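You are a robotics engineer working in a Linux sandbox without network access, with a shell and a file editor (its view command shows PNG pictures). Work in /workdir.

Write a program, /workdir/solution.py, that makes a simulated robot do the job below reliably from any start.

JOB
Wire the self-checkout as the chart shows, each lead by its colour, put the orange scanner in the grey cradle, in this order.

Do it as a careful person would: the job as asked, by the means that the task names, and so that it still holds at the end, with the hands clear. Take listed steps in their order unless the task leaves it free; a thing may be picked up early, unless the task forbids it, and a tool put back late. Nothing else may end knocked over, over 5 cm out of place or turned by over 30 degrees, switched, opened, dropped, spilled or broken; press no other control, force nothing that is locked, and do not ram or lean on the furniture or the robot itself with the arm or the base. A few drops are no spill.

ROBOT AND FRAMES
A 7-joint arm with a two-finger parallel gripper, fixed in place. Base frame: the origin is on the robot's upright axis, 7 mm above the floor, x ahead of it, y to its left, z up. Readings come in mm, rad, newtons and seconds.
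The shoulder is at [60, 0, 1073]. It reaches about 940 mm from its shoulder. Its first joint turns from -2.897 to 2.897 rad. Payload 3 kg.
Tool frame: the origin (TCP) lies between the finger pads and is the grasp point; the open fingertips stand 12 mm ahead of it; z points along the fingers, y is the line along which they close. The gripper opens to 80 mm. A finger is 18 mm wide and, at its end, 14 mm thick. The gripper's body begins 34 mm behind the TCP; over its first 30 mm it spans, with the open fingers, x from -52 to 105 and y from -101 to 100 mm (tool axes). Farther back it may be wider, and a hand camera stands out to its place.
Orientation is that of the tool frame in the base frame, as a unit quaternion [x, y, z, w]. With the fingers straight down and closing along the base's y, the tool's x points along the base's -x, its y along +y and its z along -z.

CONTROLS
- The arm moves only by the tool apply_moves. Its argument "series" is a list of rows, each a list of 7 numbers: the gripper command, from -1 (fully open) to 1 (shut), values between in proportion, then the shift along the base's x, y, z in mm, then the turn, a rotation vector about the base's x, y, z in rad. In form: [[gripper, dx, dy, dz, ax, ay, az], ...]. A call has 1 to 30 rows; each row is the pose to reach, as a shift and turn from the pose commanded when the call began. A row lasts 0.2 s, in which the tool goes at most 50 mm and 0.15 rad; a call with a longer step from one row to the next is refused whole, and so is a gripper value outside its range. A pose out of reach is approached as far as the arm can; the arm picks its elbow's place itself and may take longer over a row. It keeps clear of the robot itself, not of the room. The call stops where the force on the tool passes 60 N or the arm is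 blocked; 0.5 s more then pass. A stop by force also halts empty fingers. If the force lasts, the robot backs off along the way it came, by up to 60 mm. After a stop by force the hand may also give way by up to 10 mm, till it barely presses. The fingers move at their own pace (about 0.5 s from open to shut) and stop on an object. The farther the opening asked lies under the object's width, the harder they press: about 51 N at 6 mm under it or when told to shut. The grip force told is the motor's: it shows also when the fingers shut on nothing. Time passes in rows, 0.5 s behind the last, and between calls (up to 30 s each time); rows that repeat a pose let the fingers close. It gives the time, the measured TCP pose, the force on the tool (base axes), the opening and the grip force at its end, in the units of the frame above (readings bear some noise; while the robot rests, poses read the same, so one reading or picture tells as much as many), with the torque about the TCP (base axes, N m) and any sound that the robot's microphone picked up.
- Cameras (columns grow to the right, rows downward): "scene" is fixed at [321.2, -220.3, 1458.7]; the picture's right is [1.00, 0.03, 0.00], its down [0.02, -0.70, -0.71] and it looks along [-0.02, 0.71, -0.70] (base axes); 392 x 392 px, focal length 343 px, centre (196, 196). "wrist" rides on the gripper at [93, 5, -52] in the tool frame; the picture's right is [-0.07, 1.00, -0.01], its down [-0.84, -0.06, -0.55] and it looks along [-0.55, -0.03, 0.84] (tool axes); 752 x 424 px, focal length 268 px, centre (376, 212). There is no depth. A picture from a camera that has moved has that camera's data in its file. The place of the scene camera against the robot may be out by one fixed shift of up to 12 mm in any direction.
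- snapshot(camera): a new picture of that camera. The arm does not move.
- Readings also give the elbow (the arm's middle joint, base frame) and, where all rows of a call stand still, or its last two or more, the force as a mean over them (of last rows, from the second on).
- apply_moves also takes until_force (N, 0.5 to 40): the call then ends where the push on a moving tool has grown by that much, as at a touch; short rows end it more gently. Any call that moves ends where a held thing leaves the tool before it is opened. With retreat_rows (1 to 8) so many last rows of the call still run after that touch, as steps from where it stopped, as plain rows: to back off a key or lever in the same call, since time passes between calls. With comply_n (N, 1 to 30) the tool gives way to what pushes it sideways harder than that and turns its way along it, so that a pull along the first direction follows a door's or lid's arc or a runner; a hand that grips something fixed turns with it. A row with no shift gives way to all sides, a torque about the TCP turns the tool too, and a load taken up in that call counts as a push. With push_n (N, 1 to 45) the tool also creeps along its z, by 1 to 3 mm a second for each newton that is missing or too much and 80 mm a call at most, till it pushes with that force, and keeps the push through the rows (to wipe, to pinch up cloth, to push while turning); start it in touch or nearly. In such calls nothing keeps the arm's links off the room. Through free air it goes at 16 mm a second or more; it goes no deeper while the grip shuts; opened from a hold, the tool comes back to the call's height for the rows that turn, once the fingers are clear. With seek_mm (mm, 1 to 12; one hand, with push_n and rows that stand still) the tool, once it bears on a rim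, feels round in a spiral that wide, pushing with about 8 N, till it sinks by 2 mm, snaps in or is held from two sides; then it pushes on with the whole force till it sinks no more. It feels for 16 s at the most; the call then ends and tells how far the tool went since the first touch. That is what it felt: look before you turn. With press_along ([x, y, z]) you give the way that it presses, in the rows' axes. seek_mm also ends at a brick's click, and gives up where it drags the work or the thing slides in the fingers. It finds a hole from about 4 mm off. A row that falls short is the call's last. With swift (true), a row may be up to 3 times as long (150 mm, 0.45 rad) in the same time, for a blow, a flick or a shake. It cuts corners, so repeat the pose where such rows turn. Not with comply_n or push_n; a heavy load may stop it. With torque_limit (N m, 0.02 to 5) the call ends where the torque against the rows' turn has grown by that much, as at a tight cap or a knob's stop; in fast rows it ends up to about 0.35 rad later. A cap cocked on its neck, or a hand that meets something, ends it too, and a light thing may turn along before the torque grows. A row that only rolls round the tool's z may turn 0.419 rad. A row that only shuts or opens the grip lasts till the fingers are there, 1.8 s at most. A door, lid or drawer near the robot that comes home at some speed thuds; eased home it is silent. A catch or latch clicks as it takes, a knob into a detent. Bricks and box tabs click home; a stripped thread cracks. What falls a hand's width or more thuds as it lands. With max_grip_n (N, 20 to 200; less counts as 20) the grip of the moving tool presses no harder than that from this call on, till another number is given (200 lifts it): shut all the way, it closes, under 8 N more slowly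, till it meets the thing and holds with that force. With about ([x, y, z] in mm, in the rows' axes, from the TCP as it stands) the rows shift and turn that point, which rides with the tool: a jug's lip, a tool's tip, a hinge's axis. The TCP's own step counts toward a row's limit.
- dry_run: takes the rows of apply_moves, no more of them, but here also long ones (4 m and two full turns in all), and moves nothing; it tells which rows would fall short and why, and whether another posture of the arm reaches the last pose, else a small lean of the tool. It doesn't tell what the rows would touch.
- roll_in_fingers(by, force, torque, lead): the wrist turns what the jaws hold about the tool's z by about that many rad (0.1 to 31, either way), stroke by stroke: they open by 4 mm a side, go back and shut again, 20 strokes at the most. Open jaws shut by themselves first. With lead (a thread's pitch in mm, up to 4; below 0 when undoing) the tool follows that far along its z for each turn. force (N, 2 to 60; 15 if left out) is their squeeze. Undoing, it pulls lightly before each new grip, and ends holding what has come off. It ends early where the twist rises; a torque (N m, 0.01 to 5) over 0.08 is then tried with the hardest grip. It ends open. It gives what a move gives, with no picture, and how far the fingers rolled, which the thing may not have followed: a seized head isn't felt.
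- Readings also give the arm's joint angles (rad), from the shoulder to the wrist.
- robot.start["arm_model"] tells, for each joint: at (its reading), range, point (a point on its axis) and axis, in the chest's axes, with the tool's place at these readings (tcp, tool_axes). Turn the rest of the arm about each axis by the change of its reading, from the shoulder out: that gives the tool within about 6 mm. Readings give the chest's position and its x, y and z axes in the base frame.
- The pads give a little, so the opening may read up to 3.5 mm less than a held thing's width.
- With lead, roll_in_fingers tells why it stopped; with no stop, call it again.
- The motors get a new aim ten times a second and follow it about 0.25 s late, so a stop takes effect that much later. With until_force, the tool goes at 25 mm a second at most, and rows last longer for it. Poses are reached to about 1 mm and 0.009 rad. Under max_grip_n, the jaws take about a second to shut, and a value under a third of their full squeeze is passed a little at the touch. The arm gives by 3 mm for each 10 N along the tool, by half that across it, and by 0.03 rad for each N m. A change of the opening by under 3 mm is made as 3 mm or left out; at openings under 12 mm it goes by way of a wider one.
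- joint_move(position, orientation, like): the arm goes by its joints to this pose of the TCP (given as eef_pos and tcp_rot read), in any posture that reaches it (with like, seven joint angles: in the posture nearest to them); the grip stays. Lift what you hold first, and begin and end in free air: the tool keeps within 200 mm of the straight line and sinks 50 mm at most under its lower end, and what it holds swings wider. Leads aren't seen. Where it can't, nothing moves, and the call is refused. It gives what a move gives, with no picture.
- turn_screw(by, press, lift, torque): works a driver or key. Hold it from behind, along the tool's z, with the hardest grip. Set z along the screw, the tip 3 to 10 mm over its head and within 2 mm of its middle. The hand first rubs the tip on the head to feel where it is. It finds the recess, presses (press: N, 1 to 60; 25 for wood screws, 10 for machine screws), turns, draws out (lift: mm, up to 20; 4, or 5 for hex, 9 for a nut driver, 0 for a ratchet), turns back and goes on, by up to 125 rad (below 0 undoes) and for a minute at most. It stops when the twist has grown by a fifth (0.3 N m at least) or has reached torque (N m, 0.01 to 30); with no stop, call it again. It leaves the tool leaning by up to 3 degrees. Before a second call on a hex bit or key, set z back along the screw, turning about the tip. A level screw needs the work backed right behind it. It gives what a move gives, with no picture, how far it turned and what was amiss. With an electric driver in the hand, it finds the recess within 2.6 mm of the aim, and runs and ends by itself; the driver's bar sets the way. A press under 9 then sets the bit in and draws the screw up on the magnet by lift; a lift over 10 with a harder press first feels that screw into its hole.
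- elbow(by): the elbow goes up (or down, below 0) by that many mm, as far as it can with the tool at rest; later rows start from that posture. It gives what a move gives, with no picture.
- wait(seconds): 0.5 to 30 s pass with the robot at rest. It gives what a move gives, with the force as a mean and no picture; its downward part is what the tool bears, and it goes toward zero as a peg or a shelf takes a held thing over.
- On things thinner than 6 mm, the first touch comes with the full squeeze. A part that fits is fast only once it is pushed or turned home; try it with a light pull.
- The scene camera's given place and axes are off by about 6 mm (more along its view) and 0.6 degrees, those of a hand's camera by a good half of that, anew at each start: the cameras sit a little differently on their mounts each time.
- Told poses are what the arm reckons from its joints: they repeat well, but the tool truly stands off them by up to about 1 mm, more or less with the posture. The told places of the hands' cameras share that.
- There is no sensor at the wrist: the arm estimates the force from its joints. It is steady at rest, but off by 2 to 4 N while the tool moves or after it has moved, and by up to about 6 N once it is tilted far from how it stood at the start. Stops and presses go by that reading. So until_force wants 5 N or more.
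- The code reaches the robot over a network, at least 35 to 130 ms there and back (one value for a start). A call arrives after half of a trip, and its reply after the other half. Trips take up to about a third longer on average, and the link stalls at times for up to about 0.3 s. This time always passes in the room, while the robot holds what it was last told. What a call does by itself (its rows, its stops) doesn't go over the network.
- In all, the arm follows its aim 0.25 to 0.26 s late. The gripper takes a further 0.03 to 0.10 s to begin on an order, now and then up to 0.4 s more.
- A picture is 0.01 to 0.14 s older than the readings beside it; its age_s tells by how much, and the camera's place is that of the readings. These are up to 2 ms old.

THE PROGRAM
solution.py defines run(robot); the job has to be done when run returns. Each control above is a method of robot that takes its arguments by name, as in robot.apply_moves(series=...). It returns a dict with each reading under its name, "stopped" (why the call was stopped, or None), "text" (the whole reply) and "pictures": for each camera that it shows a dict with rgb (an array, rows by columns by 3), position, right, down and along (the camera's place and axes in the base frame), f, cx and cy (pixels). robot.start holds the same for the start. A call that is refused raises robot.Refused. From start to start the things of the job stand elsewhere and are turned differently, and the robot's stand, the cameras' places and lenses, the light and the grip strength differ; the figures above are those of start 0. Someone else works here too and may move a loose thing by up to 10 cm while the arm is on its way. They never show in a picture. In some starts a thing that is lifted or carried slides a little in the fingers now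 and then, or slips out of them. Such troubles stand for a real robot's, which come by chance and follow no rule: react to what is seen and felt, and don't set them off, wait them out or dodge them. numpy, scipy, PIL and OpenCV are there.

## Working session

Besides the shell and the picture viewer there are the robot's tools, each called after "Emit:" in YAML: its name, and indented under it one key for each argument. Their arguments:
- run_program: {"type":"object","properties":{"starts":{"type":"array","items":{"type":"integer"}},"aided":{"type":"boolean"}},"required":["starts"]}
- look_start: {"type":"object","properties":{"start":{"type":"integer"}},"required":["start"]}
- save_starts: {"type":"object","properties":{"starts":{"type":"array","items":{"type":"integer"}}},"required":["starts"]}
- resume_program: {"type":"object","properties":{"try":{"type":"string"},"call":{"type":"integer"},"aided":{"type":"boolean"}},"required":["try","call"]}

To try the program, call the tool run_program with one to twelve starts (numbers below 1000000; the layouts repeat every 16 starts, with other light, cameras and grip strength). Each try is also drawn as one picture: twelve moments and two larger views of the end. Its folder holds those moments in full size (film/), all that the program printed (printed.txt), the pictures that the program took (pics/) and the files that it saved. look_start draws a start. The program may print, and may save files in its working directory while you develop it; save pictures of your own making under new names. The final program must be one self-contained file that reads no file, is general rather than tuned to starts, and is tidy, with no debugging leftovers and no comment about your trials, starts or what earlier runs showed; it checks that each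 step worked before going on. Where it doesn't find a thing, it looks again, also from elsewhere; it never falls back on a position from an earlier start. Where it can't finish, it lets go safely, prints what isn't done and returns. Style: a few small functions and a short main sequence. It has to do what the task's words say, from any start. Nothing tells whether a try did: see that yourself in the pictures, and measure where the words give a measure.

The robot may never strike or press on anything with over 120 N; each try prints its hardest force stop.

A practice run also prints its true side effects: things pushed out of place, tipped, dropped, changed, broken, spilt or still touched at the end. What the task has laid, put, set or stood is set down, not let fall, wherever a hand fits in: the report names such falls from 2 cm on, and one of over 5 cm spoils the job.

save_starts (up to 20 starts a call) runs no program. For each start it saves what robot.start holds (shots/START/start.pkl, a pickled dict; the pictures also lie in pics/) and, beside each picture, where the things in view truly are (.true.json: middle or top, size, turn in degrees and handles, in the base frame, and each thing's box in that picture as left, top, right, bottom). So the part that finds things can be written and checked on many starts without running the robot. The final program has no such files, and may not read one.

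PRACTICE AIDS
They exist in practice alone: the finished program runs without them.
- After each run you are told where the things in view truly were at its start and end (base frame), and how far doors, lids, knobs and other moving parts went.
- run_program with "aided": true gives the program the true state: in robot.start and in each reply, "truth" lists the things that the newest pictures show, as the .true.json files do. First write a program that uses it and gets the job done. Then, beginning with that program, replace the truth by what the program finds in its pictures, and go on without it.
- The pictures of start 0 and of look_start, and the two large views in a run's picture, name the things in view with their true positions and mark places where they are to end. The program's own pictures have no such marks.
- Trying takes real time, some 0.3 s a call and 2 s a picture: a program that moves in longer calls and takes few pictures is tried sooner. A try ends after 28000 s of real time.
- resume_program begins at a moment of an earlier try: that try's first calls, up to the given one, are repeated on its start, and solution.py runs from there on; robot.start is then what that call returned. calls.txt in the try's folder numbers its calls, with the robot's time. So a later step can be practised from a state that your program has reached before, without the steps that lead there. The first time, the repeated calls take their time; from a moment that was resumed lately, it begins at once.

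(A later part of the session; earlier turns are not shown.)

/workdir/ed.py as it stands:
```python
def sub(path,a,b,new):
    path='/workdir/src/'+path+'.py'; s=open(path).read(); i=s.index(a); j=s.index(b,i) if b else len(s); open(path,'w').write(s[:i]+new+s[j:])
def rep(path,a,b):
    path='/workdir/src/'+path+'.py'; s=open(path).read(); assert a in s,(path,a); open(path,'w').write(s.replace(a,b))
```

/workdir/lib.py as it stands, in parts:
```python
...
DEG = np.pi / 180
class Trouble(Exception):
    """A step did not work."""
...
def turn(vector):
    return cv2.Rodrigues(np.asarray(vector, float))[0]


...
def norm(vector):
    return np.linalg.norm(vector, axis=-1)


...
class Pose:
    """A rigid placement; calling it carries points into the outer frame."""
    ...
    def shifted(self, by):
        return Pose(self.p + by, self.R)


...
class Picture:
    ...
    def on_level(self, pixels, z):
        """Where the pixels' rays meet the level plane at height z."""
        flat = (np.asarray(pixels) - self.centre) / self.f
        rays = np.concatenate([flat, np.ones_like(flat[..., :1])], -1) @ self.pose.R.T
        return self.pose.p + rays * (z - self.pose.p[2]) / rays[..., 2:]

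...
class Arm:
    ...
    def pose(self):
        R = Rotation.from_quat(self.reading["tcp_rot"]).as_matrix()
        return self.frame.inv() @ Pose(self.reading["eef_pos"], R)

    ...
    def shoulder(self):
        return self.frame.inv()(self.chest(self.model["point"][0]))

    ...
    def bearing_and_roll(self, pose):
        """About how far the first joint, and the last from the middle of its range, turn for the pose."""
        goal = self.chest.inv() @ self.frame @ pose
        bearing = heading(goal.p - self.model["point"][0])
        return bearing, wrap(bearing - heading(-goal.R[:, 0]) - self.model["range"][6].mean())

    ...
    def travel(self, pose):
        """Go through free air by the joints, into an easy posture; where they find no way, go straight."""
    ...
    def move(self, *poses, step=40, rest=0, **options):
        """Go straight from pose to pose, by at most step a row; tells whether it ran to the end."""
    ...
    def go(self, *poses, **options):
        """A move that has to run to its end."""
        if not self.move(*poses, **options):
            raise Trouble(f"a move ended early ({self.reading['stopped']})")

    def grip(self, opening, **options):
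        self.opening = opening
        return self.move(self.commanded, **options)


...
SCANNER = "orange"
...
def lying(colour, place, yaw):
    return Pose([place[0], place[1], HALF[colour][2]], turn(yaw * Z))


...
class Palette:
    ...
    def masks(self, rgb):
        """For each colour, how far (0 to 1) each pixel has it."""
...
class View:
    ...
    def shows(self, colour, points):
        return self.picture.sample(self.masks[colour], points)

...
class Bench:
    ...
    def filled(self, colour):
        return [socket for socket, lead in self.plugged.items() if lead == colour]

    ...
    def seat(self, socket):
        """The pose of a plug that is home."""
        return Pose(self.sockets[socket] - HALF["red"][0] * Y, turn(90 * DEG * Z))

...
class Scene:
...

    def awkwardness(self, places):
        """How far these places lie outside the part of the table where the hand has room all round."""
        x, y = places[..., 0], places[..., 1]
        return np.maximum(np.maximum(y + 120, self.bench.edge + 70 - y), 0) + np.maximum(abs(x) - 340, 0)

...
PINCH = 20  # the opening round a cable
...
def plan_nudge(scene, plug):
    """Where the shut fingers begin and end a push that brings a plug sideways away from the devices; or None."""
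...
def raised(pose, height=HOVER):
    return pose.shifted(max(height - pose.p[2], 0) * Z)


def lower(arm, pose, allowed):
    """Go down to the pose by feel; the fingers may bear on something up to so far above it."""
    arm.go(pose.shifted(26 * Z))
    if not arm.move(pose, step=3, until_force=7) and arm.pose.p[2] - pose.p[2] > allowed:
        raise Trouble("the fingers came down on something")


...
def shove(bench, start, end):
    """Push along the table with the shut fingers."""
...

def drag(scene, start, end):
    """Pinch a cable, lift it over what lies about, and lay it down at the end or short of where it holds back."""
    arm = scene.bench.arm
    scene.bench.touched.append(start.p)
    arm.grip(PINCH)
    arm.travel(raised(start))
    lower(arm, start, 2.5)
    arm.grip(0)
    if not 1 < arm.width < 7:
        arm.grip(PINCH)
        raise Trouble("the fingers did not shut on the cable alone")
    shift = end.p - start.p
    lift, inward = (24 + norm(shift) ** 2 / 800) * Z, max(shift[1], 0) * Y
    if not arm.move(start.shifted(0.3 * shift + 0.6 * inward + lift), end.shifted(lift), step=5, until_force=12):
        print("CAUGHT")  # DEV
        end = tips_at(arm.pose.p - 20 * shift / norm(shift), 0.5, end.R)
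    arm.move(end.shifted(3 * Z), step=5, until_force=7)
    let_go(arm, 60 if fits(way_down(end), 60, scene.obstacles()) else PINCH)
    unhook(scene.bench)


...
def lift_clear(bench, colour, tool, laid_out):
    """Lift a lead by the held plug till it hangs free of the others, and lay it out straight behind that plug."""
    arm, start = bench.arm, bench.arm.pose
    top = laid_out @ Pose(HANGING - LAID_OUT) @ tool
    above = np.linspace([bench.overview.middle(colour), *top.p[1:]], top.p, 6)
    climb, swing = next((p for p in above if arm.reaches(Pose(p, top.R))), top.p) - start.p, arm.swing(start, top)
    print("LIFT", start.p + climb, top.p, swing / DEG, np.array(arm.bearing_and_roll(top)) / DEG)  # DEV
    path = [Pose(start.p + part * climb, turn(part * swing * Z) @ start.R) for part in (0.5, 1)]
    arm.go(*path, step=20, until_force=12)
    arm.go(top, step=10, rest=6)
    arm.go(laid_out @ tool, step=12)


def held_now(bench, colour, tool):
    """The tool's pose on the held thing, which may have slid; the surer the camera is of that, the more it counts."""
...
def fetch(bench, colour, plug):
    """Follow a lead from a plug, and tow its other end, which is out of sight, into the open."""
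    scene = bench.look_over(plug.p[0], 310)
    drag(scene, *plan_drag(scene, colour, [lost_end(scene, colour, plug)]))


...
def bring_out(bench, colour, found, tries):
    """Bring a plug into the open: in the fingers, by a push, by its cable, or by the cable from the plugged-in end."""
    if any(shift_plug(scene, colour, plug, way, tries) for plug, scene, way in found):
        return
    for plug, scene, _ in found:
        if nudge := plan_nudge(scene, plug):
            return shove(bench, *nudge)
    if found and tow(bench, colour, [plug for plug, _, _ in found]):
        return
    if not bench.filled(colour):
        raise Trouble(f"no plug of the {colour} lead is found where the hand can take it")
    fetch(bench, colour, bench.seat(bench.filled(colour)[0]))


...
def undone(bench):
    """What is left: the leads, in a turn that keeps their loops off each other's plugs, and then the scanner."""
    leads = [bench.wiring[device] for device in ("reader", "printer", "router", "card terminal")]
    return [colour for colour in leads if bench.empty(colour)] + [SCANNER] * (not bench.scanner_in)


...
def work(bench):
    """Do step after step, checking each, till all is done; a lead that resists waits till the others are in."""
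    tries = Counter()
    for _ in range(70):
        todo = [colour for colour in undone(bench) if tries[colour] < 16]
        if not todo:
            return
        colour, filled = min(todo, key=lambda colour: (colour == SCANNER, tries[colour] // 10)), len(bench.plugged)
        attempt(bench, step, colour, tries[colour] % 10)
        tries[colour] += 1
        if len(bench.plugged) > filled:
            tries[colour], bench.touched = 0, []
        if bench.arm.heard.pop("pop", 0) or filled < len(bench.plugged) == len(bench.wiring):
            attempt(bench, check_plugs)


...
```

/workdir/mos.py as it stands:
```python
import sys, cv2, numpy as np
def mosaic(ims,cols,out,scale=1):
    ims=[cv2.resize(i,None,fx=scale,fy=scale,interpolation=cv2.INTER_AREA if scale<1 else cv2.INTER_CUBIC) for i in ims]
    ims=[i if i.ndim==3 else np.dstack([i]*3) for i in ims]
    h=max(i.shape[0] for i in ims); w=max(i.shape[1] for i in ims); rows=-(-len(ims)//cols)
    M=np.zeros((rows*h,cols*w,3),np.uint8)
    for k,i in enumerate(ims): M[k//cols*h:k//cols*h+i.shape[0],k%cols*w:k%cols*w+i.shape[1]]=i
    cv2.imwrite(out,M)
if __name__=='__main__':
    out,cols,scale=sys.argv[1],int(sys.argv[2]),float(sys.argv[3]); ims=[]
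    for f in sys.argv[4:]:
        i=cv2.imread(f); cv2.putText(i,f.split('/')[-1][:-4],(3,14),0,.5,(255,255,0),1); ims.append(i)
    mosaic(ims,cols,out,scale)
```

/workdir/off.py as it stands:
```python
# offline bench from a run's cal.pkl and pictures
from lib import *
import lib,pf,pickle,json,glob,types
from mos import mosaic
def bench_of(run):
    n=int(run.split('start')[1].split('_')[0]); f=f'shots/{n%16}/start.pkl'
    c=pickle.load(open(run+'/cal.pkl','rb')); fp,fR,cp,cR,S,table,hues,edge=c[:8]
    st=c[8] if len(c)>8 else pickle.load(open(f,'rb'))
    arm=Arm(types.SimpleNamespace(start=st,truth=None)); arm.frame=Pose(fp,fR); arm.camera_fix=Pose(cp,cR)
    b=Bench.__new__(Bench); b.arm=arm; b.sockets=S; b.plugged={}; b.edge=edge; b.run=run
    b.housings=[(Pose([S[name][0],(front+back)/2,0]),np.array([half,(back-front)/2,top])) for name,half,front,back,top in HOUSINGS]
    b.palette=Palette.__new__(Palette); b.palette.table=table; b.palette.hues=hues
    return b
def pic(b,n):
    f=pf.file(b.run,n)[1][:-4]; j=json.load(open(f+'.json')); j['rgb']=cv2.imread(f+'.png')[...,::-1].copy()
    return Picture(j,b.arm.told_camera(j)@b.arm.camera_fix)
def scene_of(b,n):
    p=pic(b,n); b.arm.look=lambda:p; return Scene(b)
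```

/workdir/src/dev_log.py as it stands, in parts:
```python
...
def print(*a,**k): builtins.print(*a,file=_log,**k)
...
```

View /workdir/v/a.png

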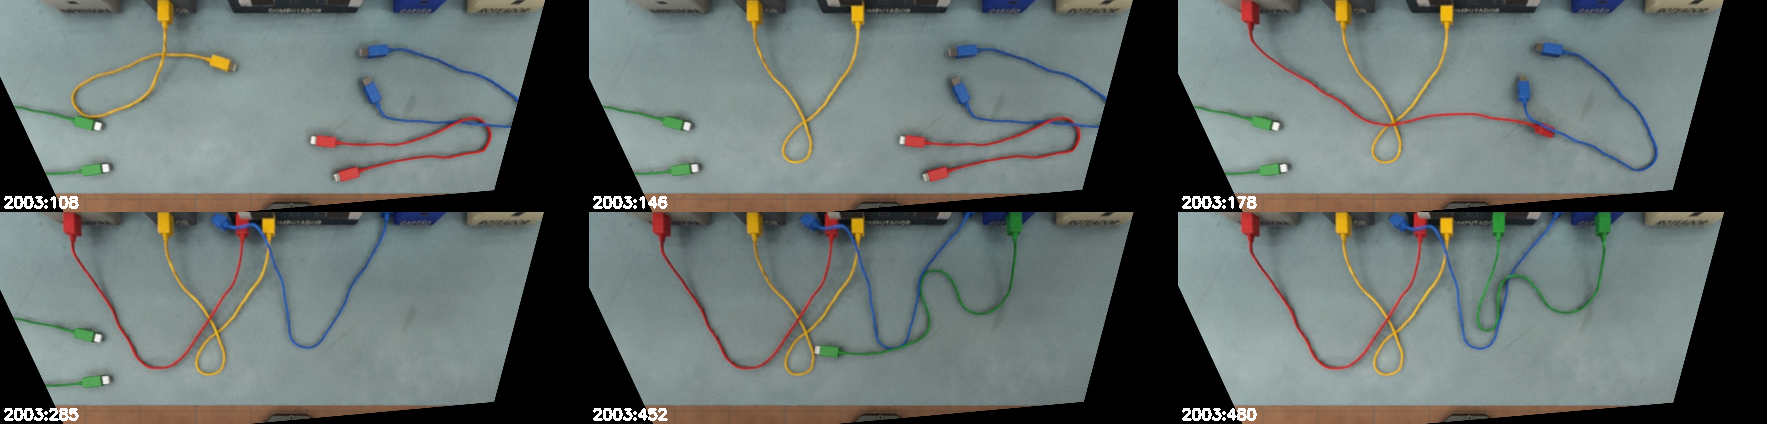

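```bash
cd /workdir && for r in runs/086* runs/087* runs/097*; do grep -B7 "cable alone" $r/log.txt | grep -E "DRAG|until_force|w=[0-9]\.|w=1[0-8]" | cut -c1-120 | sed "s/^/${r#*start} /"; done; echo; for r in runs/086* runs/087* runs/097*; do echo -n "${r#*start}:"; grep -A6 "^DRAG" $r/log.txt | grep -o -E " w=[0-9]\.[0-9]/[0-9]*" | awk '!s[$0]++' | tr -d '\n'; echo; done
```

```text
131 DRAG yellow 23 slack 377 [-252.  -76.] [ -31. -116.] tilt 28
131    #110 apply t=204.8 (2.2) p=[-254.7, -79.3, 15.1] F=[-0.1, 0.6, 2.2] r= w=19.9/0.1 {'until_force': 7} 9
131    #111 apply t=205.7 (1.9) p=[-254.7, -79.3, 15.4] F=[0.2, 0.7, 2.6] r= w=0.0/50.8 {} 1
141 DRAG green 1 slack 235 [-355. -284.] [-205.   78.] tilt 28
141    #64 apply t=116.2 (1.6) p=[-354.1, -288.2, 15.4] F=[1.3, -1.8, 1.7] r= w=20.2/0.0 {'until_force': 7} 9
141    #65 apply t=117.2 (1.7) p=[-354.1, -288.2, 15.7] F=[1.8, -1.9, 2.3] r= w=0.0/46.9 {} 1
141 DRAG green 4 slack 251 [-367. -270.] [-160.   64.] tilt 28
141    #75 apply t=139.8 (1.5) p=[-368.3, -274.7, 15.2] F=[2.8, -1.9, 1.9] r= w=19.9/0.0 {'until_force': 7} 9
141    #76 apply t=140.9 (1.6) p=[-368.5, -274.7, 15.5] F=[2.3, -1.2, 2.7] r= w=0.0/48.7 {} 1
152 DRAG green 1 slack 218 [-467. -184.] [-43. -22.] tilt 28
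152    #63 apply t=112.6 (1.7) p=[-468.0, -188.2, 15.4] F=[2.0, 0.4, -3.3] r= w=19.5/0.1 {'until_force': 7} 9
152    #64 apply t=113.5 (2.3) p=[-468.0, -188.1, 15.3] F=[2.6, 2.1, -2.0] r= w=0.8/65.9 {} 1
152 DRAG green 2 slack 210 [-508. -232.] [-42.  26.] tilt 28
152    #86 apply t=163.6 (1.8) p=[-507.5, -235.9, 15.2] F=[2.9, 1.1, -3.2] r= w=19.6/0.0 {'until_force': 7} 9
152    #87 apply t=164.6 (2.0) p=[-507.6, -236.0, 16.0] F=[2.6, 1.7, -0.7] r= w=0.0/51.4 {} 1
152 DRAG yellow 11 slack 417 [-336.  -90.] [-21. -77.] tilt 28
152    #101 apply t=191.9 (1.8) p=[-339.2, -93.3, 15.0] F=[2.2, 1.5, -2.8] r= w=19.9/0.0 {'until_force': 7} 9
152    #102 apply t=192.9 (2.2) p=[-339.2, -93.3, 15.2] F=[1.7, 2.4, -2.9] r= w=0.0/56.8 {} 1
152 DRAG green 1 slack 218 [-466. -184.] [-44. -22.] tilt 28
152    #64 apply t=114.3 (2.2) p=[-467.3, -188.8, 15.3] F=[0.7, 0.7, -2.1] r= w=20.4/0.1 {'until_force': 7} 9
152    #65 apply t=115.2 (2.9) p=[-467.3, -188.8, 15.3] F=[0.6, 0.6, -2.2] r= w=0.8/66.1 {} 1
2003 DRAG red 6 slack 450 [  61. -180.] [-69. -40.] tilt 0
2003    #186 apply t=363.9 (5.9) p=[60.6, -179.1, 12.4] F=[-0.7, 0.4, 2.2] r= w=19.8/0.0 {'until_force': 7} 9
2003    #187 apply t=364.9 (0.8) p=[60.5, -179.1, 12.4] F=[-0.5, 0.4, 2.1] r= w=0.0/49.5 {} 1
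2003 DRAG red 10 slack 426 [  35. -176.] [-80.   0.] tilt 0
2003    #201 apply t=388.4 (6.6) p=[34.8, -175.9, 12.5] F=[-1.4, -0.8, 1.1] r= w=20.1/0.0 {'until_force': 7} 9
2003    #202 apply t=389.4 (1.6) p=[34.8, -176.1, 12.5] F=[-1.3, -0.7, 1.2] r= w=0.0/49.5 {} 1
2003 DRAG red 13 slack 402 [  13. -173.] [-69. -40.] tilt 0
2003    #216 apply t=412.9 (2.4) p=[12.7, -173.0, 12.7] F=[0.3, 0.1, 1.8] r= w=20.1/0.1 {'until_force': 7} 9
2003    #217 apply t=413.9 (1.2) p=[12.7, -173.0, 12.7] F=[0.3, 0.1, 2.1] r= w=0.0/49.0 {} 1
2003 DRAG red 17 slack 378 [ -11. -168.] [-57. -57.] tilt 0
2003    #231 apply t=437.0 (6.0) p=[-10.9, -167.7, 12.6] F=[0.3, -0.6, 2.8] r= w=20.1/0.0 {'until_force': 7} 9
2003    #232 apply t=437.9 (1.4) p=[-10.9, -167.7, 12.7] F=[0.1, -0.6, 2.8] r= w=0.0/49.8 {} 1
2003 DRAG red 20 slack 354 [ -35. -168.] [-80.   0.] tilt 0
2003    #246 apply t=461.8 (7.1) p=[-34.6, -168.3, 12.2] F=[-1.6, 1.0, 1.4] r= w=20.1/0.0 {'until_force': 7} 9
2003    #247 apply t=462.7 (1.8) p=[-34.7, -168.2, 12.3] F=[-1.6, 1.0, 1.4] r= w=0.0/49.2 {} 1

129: w=2.7/31 w=2.7/32 w=2.3/31 w=2.3/32
130: w=2.6/36 w=2.6/37 w=2.2/36
131: w=1.9/65 w=1.7/64 w=0.0/50 w=2.0/65 w=2.0/64 w=1.4/64
134: w=3.1/27 w=2.6/26 w=2.6/27
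137: w=2.9/40 w=2.2/39 w=2.4/40 w=2.2/40
140: w=2.8/26 w=2.8/25 w=2.5/25 w=2.5/26
141: w=0.0/46 w=0.0/48 w=1.5/63 w=1.9/62 w=1.9/63
144: w=2.4/50 w=2.0/49
148: w=2.1/60 w=1.8/60 w=1.5/61 w=2.1/61
149: w=1.9/62 w=1.9/61 w=1.4/61 w=1.4/62
151: w=3.1/22 w=3.1/23 w=2.7/22 w=2.9/22 w=2.9/23
152: w=0.8/65 w=2.2/66 w=2.1/66 w=0.0/51 w=0.0/56 w=1.9/65 w=1.3/65 w=1.6/65
154: w=3.0/24 w=3.0/25 w=2.7/25 w=2.3/25 w=2.3/24 w=2.7/24
155: w=3.0/26 w=2.9/27
158: w=2.7/40 w=2.1/41 w=2.1/40 w=2.4/40
159: w=2.2/59 w=2.1/60 w=1.8/59
130: w=2.6/36 w=2.6/37 w=2.2/36
137: w=2.9/39 w=2.5/40
142: w=2.4/54 w=1.4/54 w=1.0/54 w=1.5/53 w=4.2/54 w=4.2/53 w=1.9/54 w=1.9/53
143: w=3.1/25 w=3.1/24 w=2.5/25 w=2.5/24
152: w=0.8/66 w=1.3/65 w=1.2/66 w=1.1/66 w=0.9/66 w=1.5/65 w=1.5/66
154: w=3.0/24 w=2.7/24 w=2.7/25
2003: w=2.2/64 w=1.9/65 w=0.0/49
2005: w=1.9/59 w=1.9/58 w=2.2/58
```

```bash
cd /workdir && grep -B4 "early (None)" runs/097_start142/log.txt | cut -c1-420; grep -E "^LIFT|^HOLD g|^NEXT g" runs/097_start142/log.txt | tail -4;  grep -h -E "^LIFT" runs/086*/log.txt runs/087*/log.txt runs/097*/log.txt | awk 'NR%1==0' | grep -E "^LIFT \[ ?-" | cut -c1-120; grep -B4 -A3 "Trying.*carrying" runs/097_start137/log.txt runs/097_start143/log.txt -h | cut -c1-150
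```

```text
   #354 apply t=679.8 (1.1) p=[-244.3, -186.8, 14.5] F=[-1.2, 0.2, -0.2] r= w=17.0/53.9 {'max_grip_n': 200} 1
   #355 apply t=681.0 (2.9) p=[-244.4, -186.9, 49.9] F=[-0.7, -0.3, -0.8] r= w=17.0/54.1 {} 3
LIFT [-313.01 -171.    589.58] [   7.   -171.    589.58] -4.672413499157099 [ 36.03 126.62]
   #356 apply t=685.9 (13.1) p=[-258.4, -182.2, 154.1] F=[-1.3, -0.2, -1.0] r= w=17.0/54.0 {'until_force': 12} 28 out of reach, approached as far as the arm can: row 6 (row 6: joint 1, 7 at its end (1 is at the shoulder); short by 11.0 mm and 0.0 rad)
Trying again: a move ended early (None)
--
   #375 apply t=723.1 (1.2) p=[-257.2, -183.5, 14.6] F=[-2.5, -0.7, 0.5] r= w=17.2/54.4 {'max_grip_n': 200} 1
   #376 apply t=724.4 (3.4) p=[-257.4, -183.9, 50.1] F=[-1.6, 0.2, -0.4] r= w=17.2/54.0 {} 3
LIFT [-318.84 -171.    589.58] [   7.   -171.    589.58] -4.809706417621582 [ 36.03 126.62]
   #377 apply t=729.5 (15.2) p=[-270.9, -180.5, 161.5] F=[-0.9, -0.2, -1.8] r= w=17.2/53.5 {'until_force': 12} 28 out of reach, approached as far as the arm can: row 6 (row 6: joint 1, 7 at its end (1 is at the shoulder); short by 4.0 mm and 0.0 rad)
Trying again: a move ended early (None)
--
   #429 apply t=830.9 (0.9) p=[-194.2, -170.4, 15.0] F=[-0.8, -0.2, 1.3] r= w=17.2/54.1 {'max_grip_n': 200} 1
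   #430 apply t=832.1 (2.9) p=[-194.1, -170.5, 50.6] F=[-1.4, 1.0, -0.3] r= w=17.2/54.0 {} 3
LIFT [-264.64 -171.    589.58] [   7.   -171.    589.58] -6.0663662890290055 [ 36.03 126.62]
   #431 apply t=836.8 (12.4) p=[-208.0, -170.6, 150.5] F=[-0.9, -0.5, -0.6] r= w=17.2/53.6 {'until_force': 12} 28 out of reach, approached as far as the arm can: row 6 (row 6: joint 1 at its end (1 is at the shoulder); short by 16.0 mm and 0.0 rad)
Trying again: a move ended early (None)
--
   #448 apply t=872.4 (0.9) p=[-207.6, -173.5, 15.0] F=[-0.7, 1.1, -0.3] r= w=17.2/54.2 {'max_grip_n': 200} 1
   #449 apply t=873.6 (2.7) p=[-207.5, -173.7, 49.6] F=[-1.8, 0.2, -0.9] r= w=17.0/54.0 {} 3
LIFT [-268.02 -171.    589.58] [   7.   -171.    589.58] -2.726606701043211 [ 36.03 126.62]
   #450 apply t=878.4 (12.8) p=[-219.2, -173.2, 151.2] F=[-0.8, -0.4, -1.1] r= w=17.0/53.7 {'until_force': 12} 28 out of reach, approached as far as the arm can: row 6 (row 6: joint 1 at its end (1 is at the shoulder); short by 15.0 mm and 0.0 rad)
Trying again: a move ended early (None)
HOLD green 0 -3 1.2 30.0 0 [] side -1 tilt 10
LIFT [-244.45 -171.    589.58] [   7.   -171.    589.58] -35.236087366357054 [ 36.03 126.62]
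NEXT green [ -43.04 -180.81    6.  ] -180 port 4 t 1043.5
HOLD green 0 -3 1.2 30.0 0 [] side -1 tilt 10
LIFT [-343.91 -169.    589.58] [  -8.   -169.    589.58] -37.17584652544216 [ 39.85 128.58]
LIFT [-306.02 -171.    593.08] [  -8.   -171.    593.08] 6.142301399672759 [ 45.06 -50.21]
LIFT [-296.42 -171.    589.58] [  -8.   -171.    589.58] -17.279557635295753 [ 45.06 -50.21]
LIFT [-239.98 -156.    589.58] [   7.   -156.    589.58] -17.644739443186918 [ 43.45 -51.82]
LIFT [-252.8  -171.    589.58] [  -8.   -171.    589.58] 15.637174459723147 [ 40.71 -42.94]
LIFT [-405.65 -169.    589.58] [   7.   -169.    589.58] 3.9134713989102337 [  0.53 -43.84]
LIFT [-317.95 -171.    589.58] [  -8.   -171.    589.58] 31.842094659965557 [ 60.13 -31.51]
LIFT [-203.52 -171.    589.58] [  22.   -171.    589.58] 32.501409137027075 [ 52.84 -38.69]
LIFT [ -94.44 -171.    589.58] [  -8.   -171.    589.58] -6.045786907708357 [ 55.11 -30.76]
LIFT [-228.81 -169.    591.02] [ -13.   -169.    591.02] -16.356744244154314 [ 57.38 -30.8 ]
LIFT [-298.12 -171.    589.58] [  -8.   -171.    589.58] 2.864537263759527 [ 49.99 -34.98]
LIFT [-215.32 -171.    589.58] [  -8.   -171.    589.58] 6.721616794945812 [ 46.54 -43.12]
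LIFT [-263.02 -169.    589.58] [  -8.   -169.    589.58] 10.591701651469547 [ 52.66 -36.25]
LIFT [-120.64 -171.    589.58] [  -8.   -171.    589.58] 20.2565139622476 [ 57.66 -31.37]
LIFT [-175.15 -171.    589.58] [  22.   -171.    589.58] -10.093553535578932 [ 57.95 -33.5 ]
LIFT [-294.73 -171.    589.58] [   7.   -171.    589.58] -22.170880637719574 [ 63.02 -29.91]
LIFT [-268.59 -171.    593.08] [   7.   -171.    593.08] -19.67107881193294 [ 36.   126.65]
LIFT [-206.96 -156.    589.58] [   7.   -156.    589.58] -17.306315455155733 [ 36.31 126.96]
LIFT [-241.62 -171.    589.58] [  22.   -171.    589.58] -4.734446846581607 [ 55.28 -38.86]
LIFT [-356.13 -171.    593.08] [  -8.   -171.    593.08] 22.769201523450622 [ 45.   -50.39]
LIFT [-315.79 -171.    593.08] [  -8.   -171.    593.08] 42.35569765886009 [ 60.12 -31.5 ]
LIFT [-154.72 -126.    589.58] [  -8.   -126.    589.58] 27.794574411919026 [ 58.9  -32.73]
LIFT [-313.01 -171.    589.58] [   7.   -171.    589.58] -4.672413499157099 [ 36.03 126.62]
LIFT [-318.84 -171.    589.58] [   7.   -171.    589.58] -4.809706417621582 [ 36.03 126.62]
LIFT [-264.64 -171.    589.58] [   7.   -171.    589.58] -6.0663662890290055 [ 36.03 126.62]
LIFT [-268.02 -171.    589.58] [   7.   -171.    589.58] -2.726606701043211 [ 36.03 126.62]
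LIFT [-244.45 -171.    589.58] [   7.   -171.    589.58] -35.236087366357054 [ 36.03 126.62]
LIFT [-220.31 -171.    589.58] [  -8.   -171.    589.58] -2.8978956049027307 [ 58.53 -35.73]
LIFT [ -64.34 -171.    589.58] [   7.   -171.    589.58] 20.1182340695221 [ 56.19 -32.87]
LIFT [-144.35 -171.    589.58] [  -8.   -171.    589.58] 0.3130897158238619 [ 61.01 -30.46]
LIFT [-299.91 -199.    589.58] [ -38.   -199.    589.58] 14.040654371294462 [ 44.27 -39.53]
LIFT [-270.72 -171.    589.58] [  52.   -171.    589.58] 10.417857682829652 [ 40.06 -49.35]
   #418 apply t=829.6 (1.0) p=[484.0, -231.3, 25.8] F=[-2.1, -1.0, 0.6] r= w=44.0/20.5 {'max_grip_n': 200} 1
   #419 apply t=830.8 (1.5) p=[484.3, -231.7, 60.1] F=[1.1, 1.2, -2.1] r= w=44.0/20.7 {} 3
   #420 apply t=853.8 (35.1) p=[-59.6, -118.9, 65.3] F=[0.2, 0.7, -2.2] r= w=43.7/20.9 {'until_force': 24} 30
   #421 apply t=860.3 (23.5) p=[-186.6, -92.0, 71.7] F=[2.8, -0.6, -0.8] r= w=45.1/24.0 {'until_force': 24} 10 stopped in row 9: the force on the tool
Trying again: the carrying was stopped in row 9: the force on the tool changed by as much as was asked; the commanded pose now lies on the row's line,
   #422 apply t=868.7 (11.6) p=[-46.1, -214.8, 73.1] F=[-2.4, -0.2, -3.4] r= w=44.2/20.2 {'until_force': 10} 20
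   #423 apply t=870.9 (2.3) p=[-47.1, -213.7, 37.1] F=[-1.2, -0.4, -2.1] r= w=44.0/20.6 {'until_force': 9} 8
   #424 apply t=872.4 (1.7) p=[-46.9, -213.9, 32.4] F=[0.8, -1.0, -0.9] r= w=43.7/20.1 {'until_force': 6} 13 stopped in row 5: the force on the tool c
```

```bash
cd /workdir && python3 - <<'E'
from ed import *
rep('g_act','''def drag(scene, start, end):''','''def pinch(arm, start):
    """Shut the fingers on a cable, at the table or higher up, where it arches."""
    arm.grip(PINCH)
    arm.travel(raised(start))
    lower(arm, start, 2.5)
    for _ in range(3):
        arm.grip(0)
        print("PINCH", _, arm.width)  # DEV
        if 0.5 < arm.width < 7:
            return
        arm.grip(PINCH)
        arm.go(arm.pose.shifted(14 * Z), step=5, until_force=10)
    raise Trouble("the fingers did not shut on the cable alone")


def drag(scene, start, end):''')
rep('g_act','''    arm.grip(PINCH)
    arm.travel(raised(start))
    lower(arm, start, 2.5)
    arm.grip(0)
    if not 1 < arm.width < 7:
        arm.grip(PINCH)
        raise Trouble("the fingers did not shut on the cable alone")
    shift = end.p''','''    pinch(arm, start)
    shift = end.p''')
rep('g_act','''    if not bench.filled(colour):
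        raise Trouble(f"no plug of the {colour} lead is found where the hand can take it")
    fetch(bench, colour, bench.seat(bench.filled(colour)[0]))
''','''    filled = bench.filled(colour)
    fetch(bench, colour, bench.seat(filled[0]) if filled else bench.overview.bight(colour, tries * np.pi))
''')
rep('g_act','''in the fingers, by a push, by its cable, or by the cable from the plugged-in end."""''','''in the fingers, by a push, by its cable, or by as much of the cable as shows."""''')
rep('g_act','''    for plug, scene, _ in found:
        if nudge := plan_nudge(scene, plug):
            return shove(bench, *nudge)
''','''    for plug, scene, _ in found:
        if nudge := plan_nudge(scene, plug):
            shove(bench, *nudge)
            return
''')
rep('g_act','''"""Follow a lead from a plug, and tow its other end, which is out of sight, into the open."""''','''"""Follow a lead from a plug or its bight, and tow the end that is out of sight into the open."""''')
rep('e_bench','''    def awkwardness(self, places):''','''    def bight(self, colour, yaw):
        """The pose of a plug whose cable would begin where this lead comes nearest to the table's edge."""
        pieces = ndimage.label(self.masks[colour] > 0.8, np.ones((3, 3)))[0]
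        pixels = np.argwhere((pieces > 0) & (np.bincount(pieces.ravel())[pieces] > 150))[:, ::-1]
        if not len(pixels):
            raise Trouble(f"the {colour} lead is not found")
        places = self.picture.on_level(pixels, 3)
        return lying(colour, places[places[:, 1].argmin()] + 2 * Y, yaw) @ Pose(20 * X)

    def awkwardness(self, places):''')
rep('g_act','''    arm.go(*path, step=20, until_force=12)
    arm.go(top, step=10, rest=6)''','''    if not arm.move(*path, step=20, until_force=12):
        if arm.reading["stopped"]:
            raise Trouble(f"the {colour} lead has caught on something")
        arm.travel(arm.pose.shifted(40 * Z))
        arm.go(*path, step=20, until_force=12)
    arm.go(top, step=10, rest=6)''')
rep('g_act','''        if bench.arm.heard.pop("pop", 0) or filled < len(bench.plugged) == len(bench.wiring):''','''        if bench.arm.heard.pop("pop", 0) or undone(bench) == [SCANNER]:''')
E
./mk; echo "dict(run='097_start2003',steps=['red']*3,**{'in':'013'})" > resume.txt
```

```text
(no output)
```

Emit:
resume_program:
  try: "097_start2003"
  call: 178
  aided: true

```text
start 2003: the program ran to its end; ended at 438 s after 51 calls; force stops 0; side effects: none; picture: runs/098_start2003/film.png
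truly, at the start (base frame, mm): red lead middle [570.0, 144.0, 746.0]; red plug middle [453.0, 214.0, 748.0], turned 55.0 degrees; red plug middle [471.0, 277.0, 748.0], turned 32.0 degrees; yellow lead middle [395.0, 635.0, 744.0]; yellow plug middle [371.0, 491.0, 748.0], turned 151.0 degrees; yellow plug middle [464.0, 496.0, 748.0], turned -173.0 degrees; green lead middle [226.0, 480.0, 744.0]; green plug middle [322.0, 368.0, 748.0], turned -114.0 degrees; green plug middle [357.0, 404.0, 748.0], turned -118.0 degrees; blue lead middle [665.0, 155.0, 746.0]; blue plug middle [582.0, 269.0, 749.0], turned -25.0 degrees; blue plug middle [640.0, 305.0, 749.0], turned 45.0 degrees; orange scanner middle [511.0, 362.0, 755.0], turned 128.0 degrees; grey cradle top [533.0, 649.0, 788.0], turned -51.0 degrees
truly, at the end (base frame, mm): red lead middle [354.0, 529.0, 755.0]; red plug middle [379.0, 712.0, 772.0], turned -51.0 degrees; red plug middle [544.0, 505.0, 772.0], turned -51.0 degrees; yellow lead middle [410.0, 460.0, 753.0]; yellow plug middle [470.0, 599.0, 772.0], turned -51.0 degrees; yellow plug middle [569.0, 474.0, 771.0], turned -52.0 degrees; green lead middle [137.0, 701.0, 744.0]; green plug middle [193.0, 551.0, 748.0], turned -134.0 degrees; green plug middle [245.0, 609.0, 748.0], turned -156.0 degrees; blue lead middle [563.0, 176.0, 745.0]; blue plug middle [528.0, 321.0, 749.0], turned -46.0 degrees; blue plug middle [639.0, 317.0, 749.0], turned 10.0 degrees; grey cradle top [533.0, 649.0, 788.0], turned -51.0 degrees
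RESULT 4 False
```

```bash
cd /workdir && grep -E "^[A-Z]" $(ls -d runs/* | tail -1)/log.txt | cut -c1-130; tail -12 $(ls -d runs/* | tail -1)/log.txt | grep scene; echo "dict(run='097_start2003',steps=['blue']*7,**{'in':'0123'})" > resume.txt
```

```text
NEXT red [ 120.42 -196.19    6.  ] -25 port 1 t 354.1
DRAG red 6 slack 450 [  60. -180.] [-69. -40.] tilt 0
PINCH 0 0.0
PINCH 1 1.9
UNHOOK -1 [  -8.86 -219.24  170.3 ]
NEXT red [  51.79 -228.58    6.  ] -12 port 1 t 394.2
HOLD red 0 -3 1.2 30.0 0 [] side -1 tilt 10
PUSH [0.01 0.76 0.65] 1
RESULT 4 False 438.3
  scene b(128,-59,151/86) b(54,-144,96/84) g(-334,-262,6/90) g(-347,-184,-13/86)
```

Emit:
resume_program:
  try: "097_start2003"
  call: 285
  aided: true

```text
start 2003: the program ran to its end; ended at 691 s after 95 calls; force stops 0; side effects: none; picture: runs/099_start2003/film.png
truly, at the start (base frame, mm): red lead middle [570.0, 144.0, 746.0]; red plug middle [453.0, 214.0, 748.0], turned 55.0 degrees; red plug middle [471.0, 277.0, 748.0], turned 32.0 degrees; yellow lead middle [395.0, 635.0, 744.0]; yellow plug middle [371.0, 491.0, 748.0], turned 151.0 degrees; yellow plug middle [464.0, 496.0, 748.0], turned -173.0 degrees; green lead middle [226.0, 480.0, 744.0]; green plug middle [322.0, 368.0, 748.0], turned -114.0 degrees; green plug middle [357.0, 404.0, 748.0], turned -118.0 degrees; blue lead middle [665.0, 155.0, 746.0]; blue plug middle [582.0, 269.0, 749.0], turned -25.0 degrees; blue plug middle [640.0, 305.0, 749.0], turned 45.0 degrees; orange scanner middle [511.0, 362.0, 755.0], turned 128.0 degrees; grey cradle top [533.0, 649.0, 788.0], turned -51.0 degrees
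truly, at the end (base frame, mm): red lead middle [370.0, 515.0, 758.0]; red plug middle [379.0, 712.0, 772.0], turned -51.0 degrees; red plug middle [544.0, 502.0, 772.0], turned -46.0 degrees; yellow lead middle [411.0, 459.0, 753.0]; yellow plug middle [470.0, 599.0, 771.0], turned -51.0 degrees; yellow plug middle [569.0, 474.0, 771.0], turned -52.0 degrees; green lead middle [137.0, 701.0, 744.0]; green plug middle [193.0, 551.0, 748.0], turned -134.0 degrees; green plug middle [245.0, 609.0, 748.0], turned -156.0 degrees; blue lead middle [725.0, 244.0, 777.0]; blue plug middle [811.0, 174.0, 772.0], turned 129.0 degrees; blue plug middle [646.0, 381.0, 772.0], turned -51.0 degrees; grey cradle top [533.0, 649.0, 788.0], turned -51.0 degrees
RESULT 6 False
```

```bash
cd /workdir && grep -E "^[A-Z]" $(ls -d runs/* | tail -1)/log.txt | cut -c1-130; grep -B12 -m1 "LIFT \[-313" runs/097_start142/log.txt | grep -E "snap|NEXT" | cut -c1-80; echo "dict(run='097_start142',steps=['green']*1,**{'in':'012368'})" > resume.txt
```

```text
FETCH 29 [-64.55  -8.94   3.  ]
DRAG blue 17 slack 104 [-27. -88.] [ 260. -150.] tilt 0
PINCH 0 0.0
PINCH 1 1.2
UNHOOK -1 [ 232.7 -238.3  169.6]
UNHOOK 1 [ 232.7 -238.3  169.6]
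NEXT blue [196.84 -72.16   7.  ] 135 port 5 t 603.2
HOLD blue 3 -8 1.2 29.0 0 [] side -1 tilt 10
PUSH [-0.08  0.34  0.69] 1
NEXT blue [ 188.01 -239.68    7.  ] 63 router t 645.7
HOLD blue 3 -8 1.2 29.0 0 [] side -1 tilt 10
SLID [-5.77  0.16  0.72] 1.5755419722688564
PUSH [0.15 0.69 1.17] 1
RESULT 6 False 691.2
NEXT green [-241.66 -185.51    6.  ] 5 card terminal t 669.1
   #350 snap wrist 
```

Emit:
resume_program:
  try: "097_start142"
  call: 345
  aided: true

```text
start 142: the program ran to its end; ended at 710 s after 23 calls; force stops 0; side effects: none; picture: runs/100_start142/film.png
truly, at the start (base frame, mm): red lead middle [524.0, -43.0, 749.0]; red plug middle [453.0, 53.0, 752.0], turned -19.0 degrees; red plug middle [485.0, 122.0, 752.0], turned 12.0 degrees; yellow lead middle [262.0, 536.0, 749.0]; yellow plug middle [327.0, 454.0, 752.0], turned -109.0 degrees; yellow plug middle [407.0, 427.0, 752.0], turned -138.0 degrees; green lead middle [177.0, 392.0, 749.0]; green plug middle [250.0, 224.0, 752.0], turned -142.0 degrees; green plug middle [219.0, 328.0, 752.0], turned 152.0 degrees; blue lead middle [709.0, 85.0, 749.0]; blue plug middle [608.0, 169.0, 753.0], turned 23.0 degrees; blue plug middle [606.0, 214.0, 753.0], turned 35.0 degrees; orange scanner middle [408.0, 263.0, 759.0], turned -17.0 degrees; grey cradle top [407.0, 548.0, 792.0], turned -46.0 degrees
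truly, at the end (base frame, mm): red lead middle [280.0, 419.0, 759.0]; red plug middle [433.0, 405.0, 777.0], turned -46.0 degrees; red plug middle [247.0, 595.0, 777.0], turned -46.0 degrees; yellow lead middle [308.0, 343.0, 758.0]; yellow plug middle [349.0, 491.0, 777.0], turned -45.0 degrees; yellow plug middle [460.0, 377.0, 776.0], turned -47.0 degrees; green lead middle [51.0, 526.0, 752.0]; green plug middle [192.0, 413.0, 754.0], turned -130.0 degrees; green plug middle [129.0, 477.0, 752.0], turned -170.0 degrees; blue lead middle [540.0, 102.0, 758.0]; blue plug middle [546.0, 292.0, 776.0], turned -45.0 degrees; blue plug middle [731.0, 102.0, 777.0], turned -46.0 degrees; orange scanner middle [692.0, -167.0, 759.0], turned 44.0 degrees; grey cradle top [407.0, 548.0, 792.0], turned -46.0 degrees
RESULT 6 False
```

```bash
cd /workdir && rm resume.txt; grep -E -A5 "^LIFT" $(ls -d runs/* | tail -1)/log.txt | cut -c1-200; grep -E "^[A-Z]" $(ls -d runs/* | tail -1)/log.txt | cut -c1-130
```

```text
LIFT [-313.2  -171.    589.58] [   7.   -171.    589.58] -5.025705491009026 [ 36.04 126.62]
   #13 apply t=687.0 (14.1) p=[-258.2, -182.2, 154.8] F=[-1.6, -0.8, -0.5] r=[0.1, 0.0, -0.9] w=17.2/54.2 {'until_force': 12} 28 out of reach, approached as far as the arm can: row 6 (row 6: joint 1, 
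   REFUSED joint_move it found no way there; nothing moved {'position': [189.30000000000007, 416.4, 941.8], 'like': [0.11132429396097403, -0.24842477296308083, 1.219247812668183, 2.5325714661246597, 0
   #14 apply t=687.9 (1.6) p=[-259.2, -182.0, 155.6] F=[-1.0, -1.2, -0.2] r=[-0.0, 0.0, 0.0] w=17.2/54.2 {} 2 out of reach, approached as far as the arm can: row 1 (row 1: joint 1, 7 at its end (1 is 
Trying again: the arm was stopped on its way
   #15 apply t=689.0 (2.0) p=[-257.8, -183.0, 154.3] F=[-1.5, -0.5, -1.0] r=[-0.0, 0.0, 0.0] w=17.2/54.2 {'until_force': 10} 10 out of reach, approached as far as the arm can: row 2 (row 2: joint 1, 7
NEXT green [-241.65 -185.7     6.  ] 6 card terminal t 670.2
HOLD green 0 -3 1.2 30.0 0 [] side -1 tilt 10
LIFT [-313.2  -171.    589.58] [   7.   -171.    589.58] -5.025705491009026 [ 36.04 126.62]
Trying again: the arm was stopped on its way
SETDOWN [ 0.71 -0.28 -4.69]
RESULT 6 False 709.9
```

```bash
cd /workdir && python3 - <<'E'
from ed import *
rep('g_act','''    path = [Pose(start.p + part * climb, turn(part * swing * Z) @ start.R) for part in (0.5, 1)]
    if not arm.move(*path, step=20, until_force=12):
        if arm.reading["stopped"]:
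            raise Trouble(f"the {colour} lead has caught on something")
        arm.travel(arm.pose.shifted(40 * Z))
        arm.go(*path, step=20, until_force=12)
''','''    wide = np.clip(520 - norm((start.p - arm.shoulder)[:2]), 0, 90) * Y  # close to the shoulder the joints run out
    path = [Pose(start.p + part * climb + wide, turn(part * swing * Z) @ start.R) for part in (0.15, 0.5, 1)]
    arm.go(*path, step=20, until_force=12)
''')
E
./mk; echo "dict(run='097_start142',steps=['green']*1,**{'in':'012368'})" > resume.txt; python3 - <<'E'
from off import *
import re
for r in sorted(glob.glob('runs/08[67]*')+glob.glob('runs/097*')):
    b=bench_of(r); L=open(r+'/log.txt').read()
    print(r[5:],b.arm.shoulder.round(),[round(norm((np.array(eval(m[1]))-b.arm.shoulder)[:2])) for m in re.finditer(r'p=\[(.*?)\].*\nLIFT',L)])
E
```

```text
086_start129 [ -56. -598.  334.] [490, 474]
086_start130 [ -50. -636.  332.] [456, 450, 488, 425]
086_start131 [  11. -710.  330.] [458, 637]
086_start134 [  15. -564.  327.] [393, 502]
086_start137 [  96. -605.  330.] [334, 495]
086_start140 [  78. -680.  336.] [470, 658]
086_start141 [ 127. -705.  335.] [502, 630]
086_start144 [ 104. -631.  340.] [354, 722]
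087_start148 [  73. -631.  333.] [475, 622]
087_start149 [  10. -718.  333.] [531, 637]
087_start151 [  70. -673.  339.] [470, 559]
087_start152 [ 127. -729.  330.] [531, 587]
087_start154 [ 130. -700.  330.] [574, 595]
087_start155 [ 115. -572.  323.] [332, 589]
087_start158 [ -51. -566.  326.] [442, 365, 350]
087_start159 [  74. -658.  324.] [481, 601]
097_start130 [ -52. -635.  332.] [456, 535]
097_start137 [  96. -605.  330.] [334, 553, 430]
097_start142 [ -51. -566.  326.] [441, 426, 434, 421, 422, 357]
097_start143 [  72. -658.  323.] [482, 598]
097_start152 [ 127. -729.  330.] [532, 669]
097_start154 [ 129. -701.  330.] [575, 714]
097_start2003 [  11. -710.  332.] [451, 638]
097_start2005 [  11. -717.  333.] [547, 558]
```

Emit:
resume_program:
  try: "097_start142"
  call: 345
  aided: true

```text
start 142: the program ran to its end; ended at 780 s after 50 calls; force stops 0; side effects: none; picture: runs/101_start142/film.png
truly, at the start (base frame, mm): red lead middle [524.0, -43.0, 749.0]; red plug middle [453.0, 53.0, 752.0], turned -19.0 degrees; red plug middle [485.0, 122.0, 752.0], turned 12.0 degrees; yellow lead middle [262.0, 536.0, 749.0]; yellow plug middle [327.0, 454.0, 752.0], turned -109.0 degrees; yellow plug middle [407.0, 427.0, 752.0], turned -138.0 degrees; green lead middle [177.0, 392.0, 749.0]; green plug middle [250.0, 224.0, 752.0], turned -142.0 degrees; green plug middle [219.0, 328.0, 752.0], turned 152.0 degrees; blue lead middle [709.0, 85.0, 749.0]; blue plug middle [608.0, 169.0, 753.0], turned 23.0 degrees; blue plug middle [606.0, 214.0, 753.0], turned 35.0 degrees; orange scanner middle [408.0, 263.0, 759.0], turned -17.0 degrees; grey cradle top [407.0, 548.0, 792.0], turned -46.0 degrees
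truly, at the end (base frame, mm): red lead middle [276.0, 418.0, 758.0]; red plug middle [433.0, 405.0, 777.0], turned -46.0 degrees; red plug middle [247.0, 595.0, 776.0], turned -46.0 degrees; yellow lead middle [309.0, 343.0, 758.0]; yellow plug middle [349.0, 491.0, 777.0], turned -45.0 degrees; yellow plug middle [460.0, 377.0, 776.0], turned -47.0 degrees; green lead middle [465.0, 118.0, 752.0]; green plug middle [628.0, 205.0, 776.0], turned -46.0 degrees; green plug middle [357.0, 282.0, 752.0], turned 29.0 degrees; blue lead middle [538.0, 104.0, 758.0]; blue plug middle [546.0, 292.0, 776.0], turned -45.0 degrees; blue plug middle [731.0, 102.0, 777.0], turned -46.0 degrees; orange scanner middle [692.0, -167.0, 759.0], turned 44.0 degrees; grey cradle top [407.0, 548.0, 792.0], turned -46.0 degrees
RESULT 7 False
```

```bash
cd /workdir && rm resume.txt; grep -E -A5 "^LIFT" $(ls -d runs/* | tail -1)/log.txt | cut -c1-200; grep -E "^[A-Z]" $(ls -d runs/* | tail -1)/log.txt | cut -c1-130;  grep scene $(ls -d runs/* | tail -1)/log.txt | tail -1
```

```text
LIFT [-312.96 -171.    589.58] [   7.   -171.    589.58] -4.420554392650958 [ 36.04 126.62]
   #13 apply t=705.5 (62.9) p=[-310.1, -81.1, 570.7] F=[-0.6, -1.0, -1.7] r=[0.1, 0.1, -4.2] w=17.0/54.2 {'until_force': 12} 30
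   #14 apply t=707.0 (3.8) p=[-312.4, -81.3, 589.4] F=[-1.8, 0.3, -1.2] r=[0.1, 0.1, -0.3] w=17.0/54.0 {'until_force': 12} 1
   #15 apply t=713.6 (17.3) p=[-29.8, -160.3, 589.5] F=[-1.2, 0.1, -1.5] r=[0.0, 0.1, -0.2] w=17.0/54.5 {} 30
   #16 apply t=716.2 (6.3) p=[7.1, -171.0, 589.6] F=[-3.0, 0.9, -0.4] r=[0.0, -0.3, -0.2] w=17.0/54.7 {} 10
   #17 apply t=722.8 (23.2) p=[234.9, -170.6, 314.0] F=[-2.1, -0.3, 0.1] r=[-0.0, -0.3, -0.1] w=17.0/54.2 {} 30
NEXT green [-241.53 -185.75    6.  ] 5 card terminal t 670.3
HOLD green 0 -3 1.2 30.0 0 [] side -1 tilt 10
LIFT [-312.96 -171.    589.58] [   7.   -171.    589.58] -4.420554392650958 [ 36.04 126.62]
PUSH [-0.36 -2.91  2.04] 0
ROCK [  0.77 -19.65  -0.12] 1
RESULT 7 False 780.1
  scene g(-46,-155,166/92)
```

```bash
cd /workdir && python3 - <<'E'
from ed import *
rep('g_act','''    wide = np.clip(520 - norm((start.p - arm.shoulder)[:2]), 0, 90) * Y  # close to the shoulder the joints run out
''','''    roll = arm.bearing_and_roll(Pose(start.p + climb, top.R))[1]
    wide = 90 * Y * (abs(roll) > 140 * DEG)  # a wrist near its end needs more room from the shoulder
''')
E
./mk; cp -r src src_v7; ls resume.txt 2>&1
```

```text
ls: cannot access 'resume.txt': No such file or directory
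```

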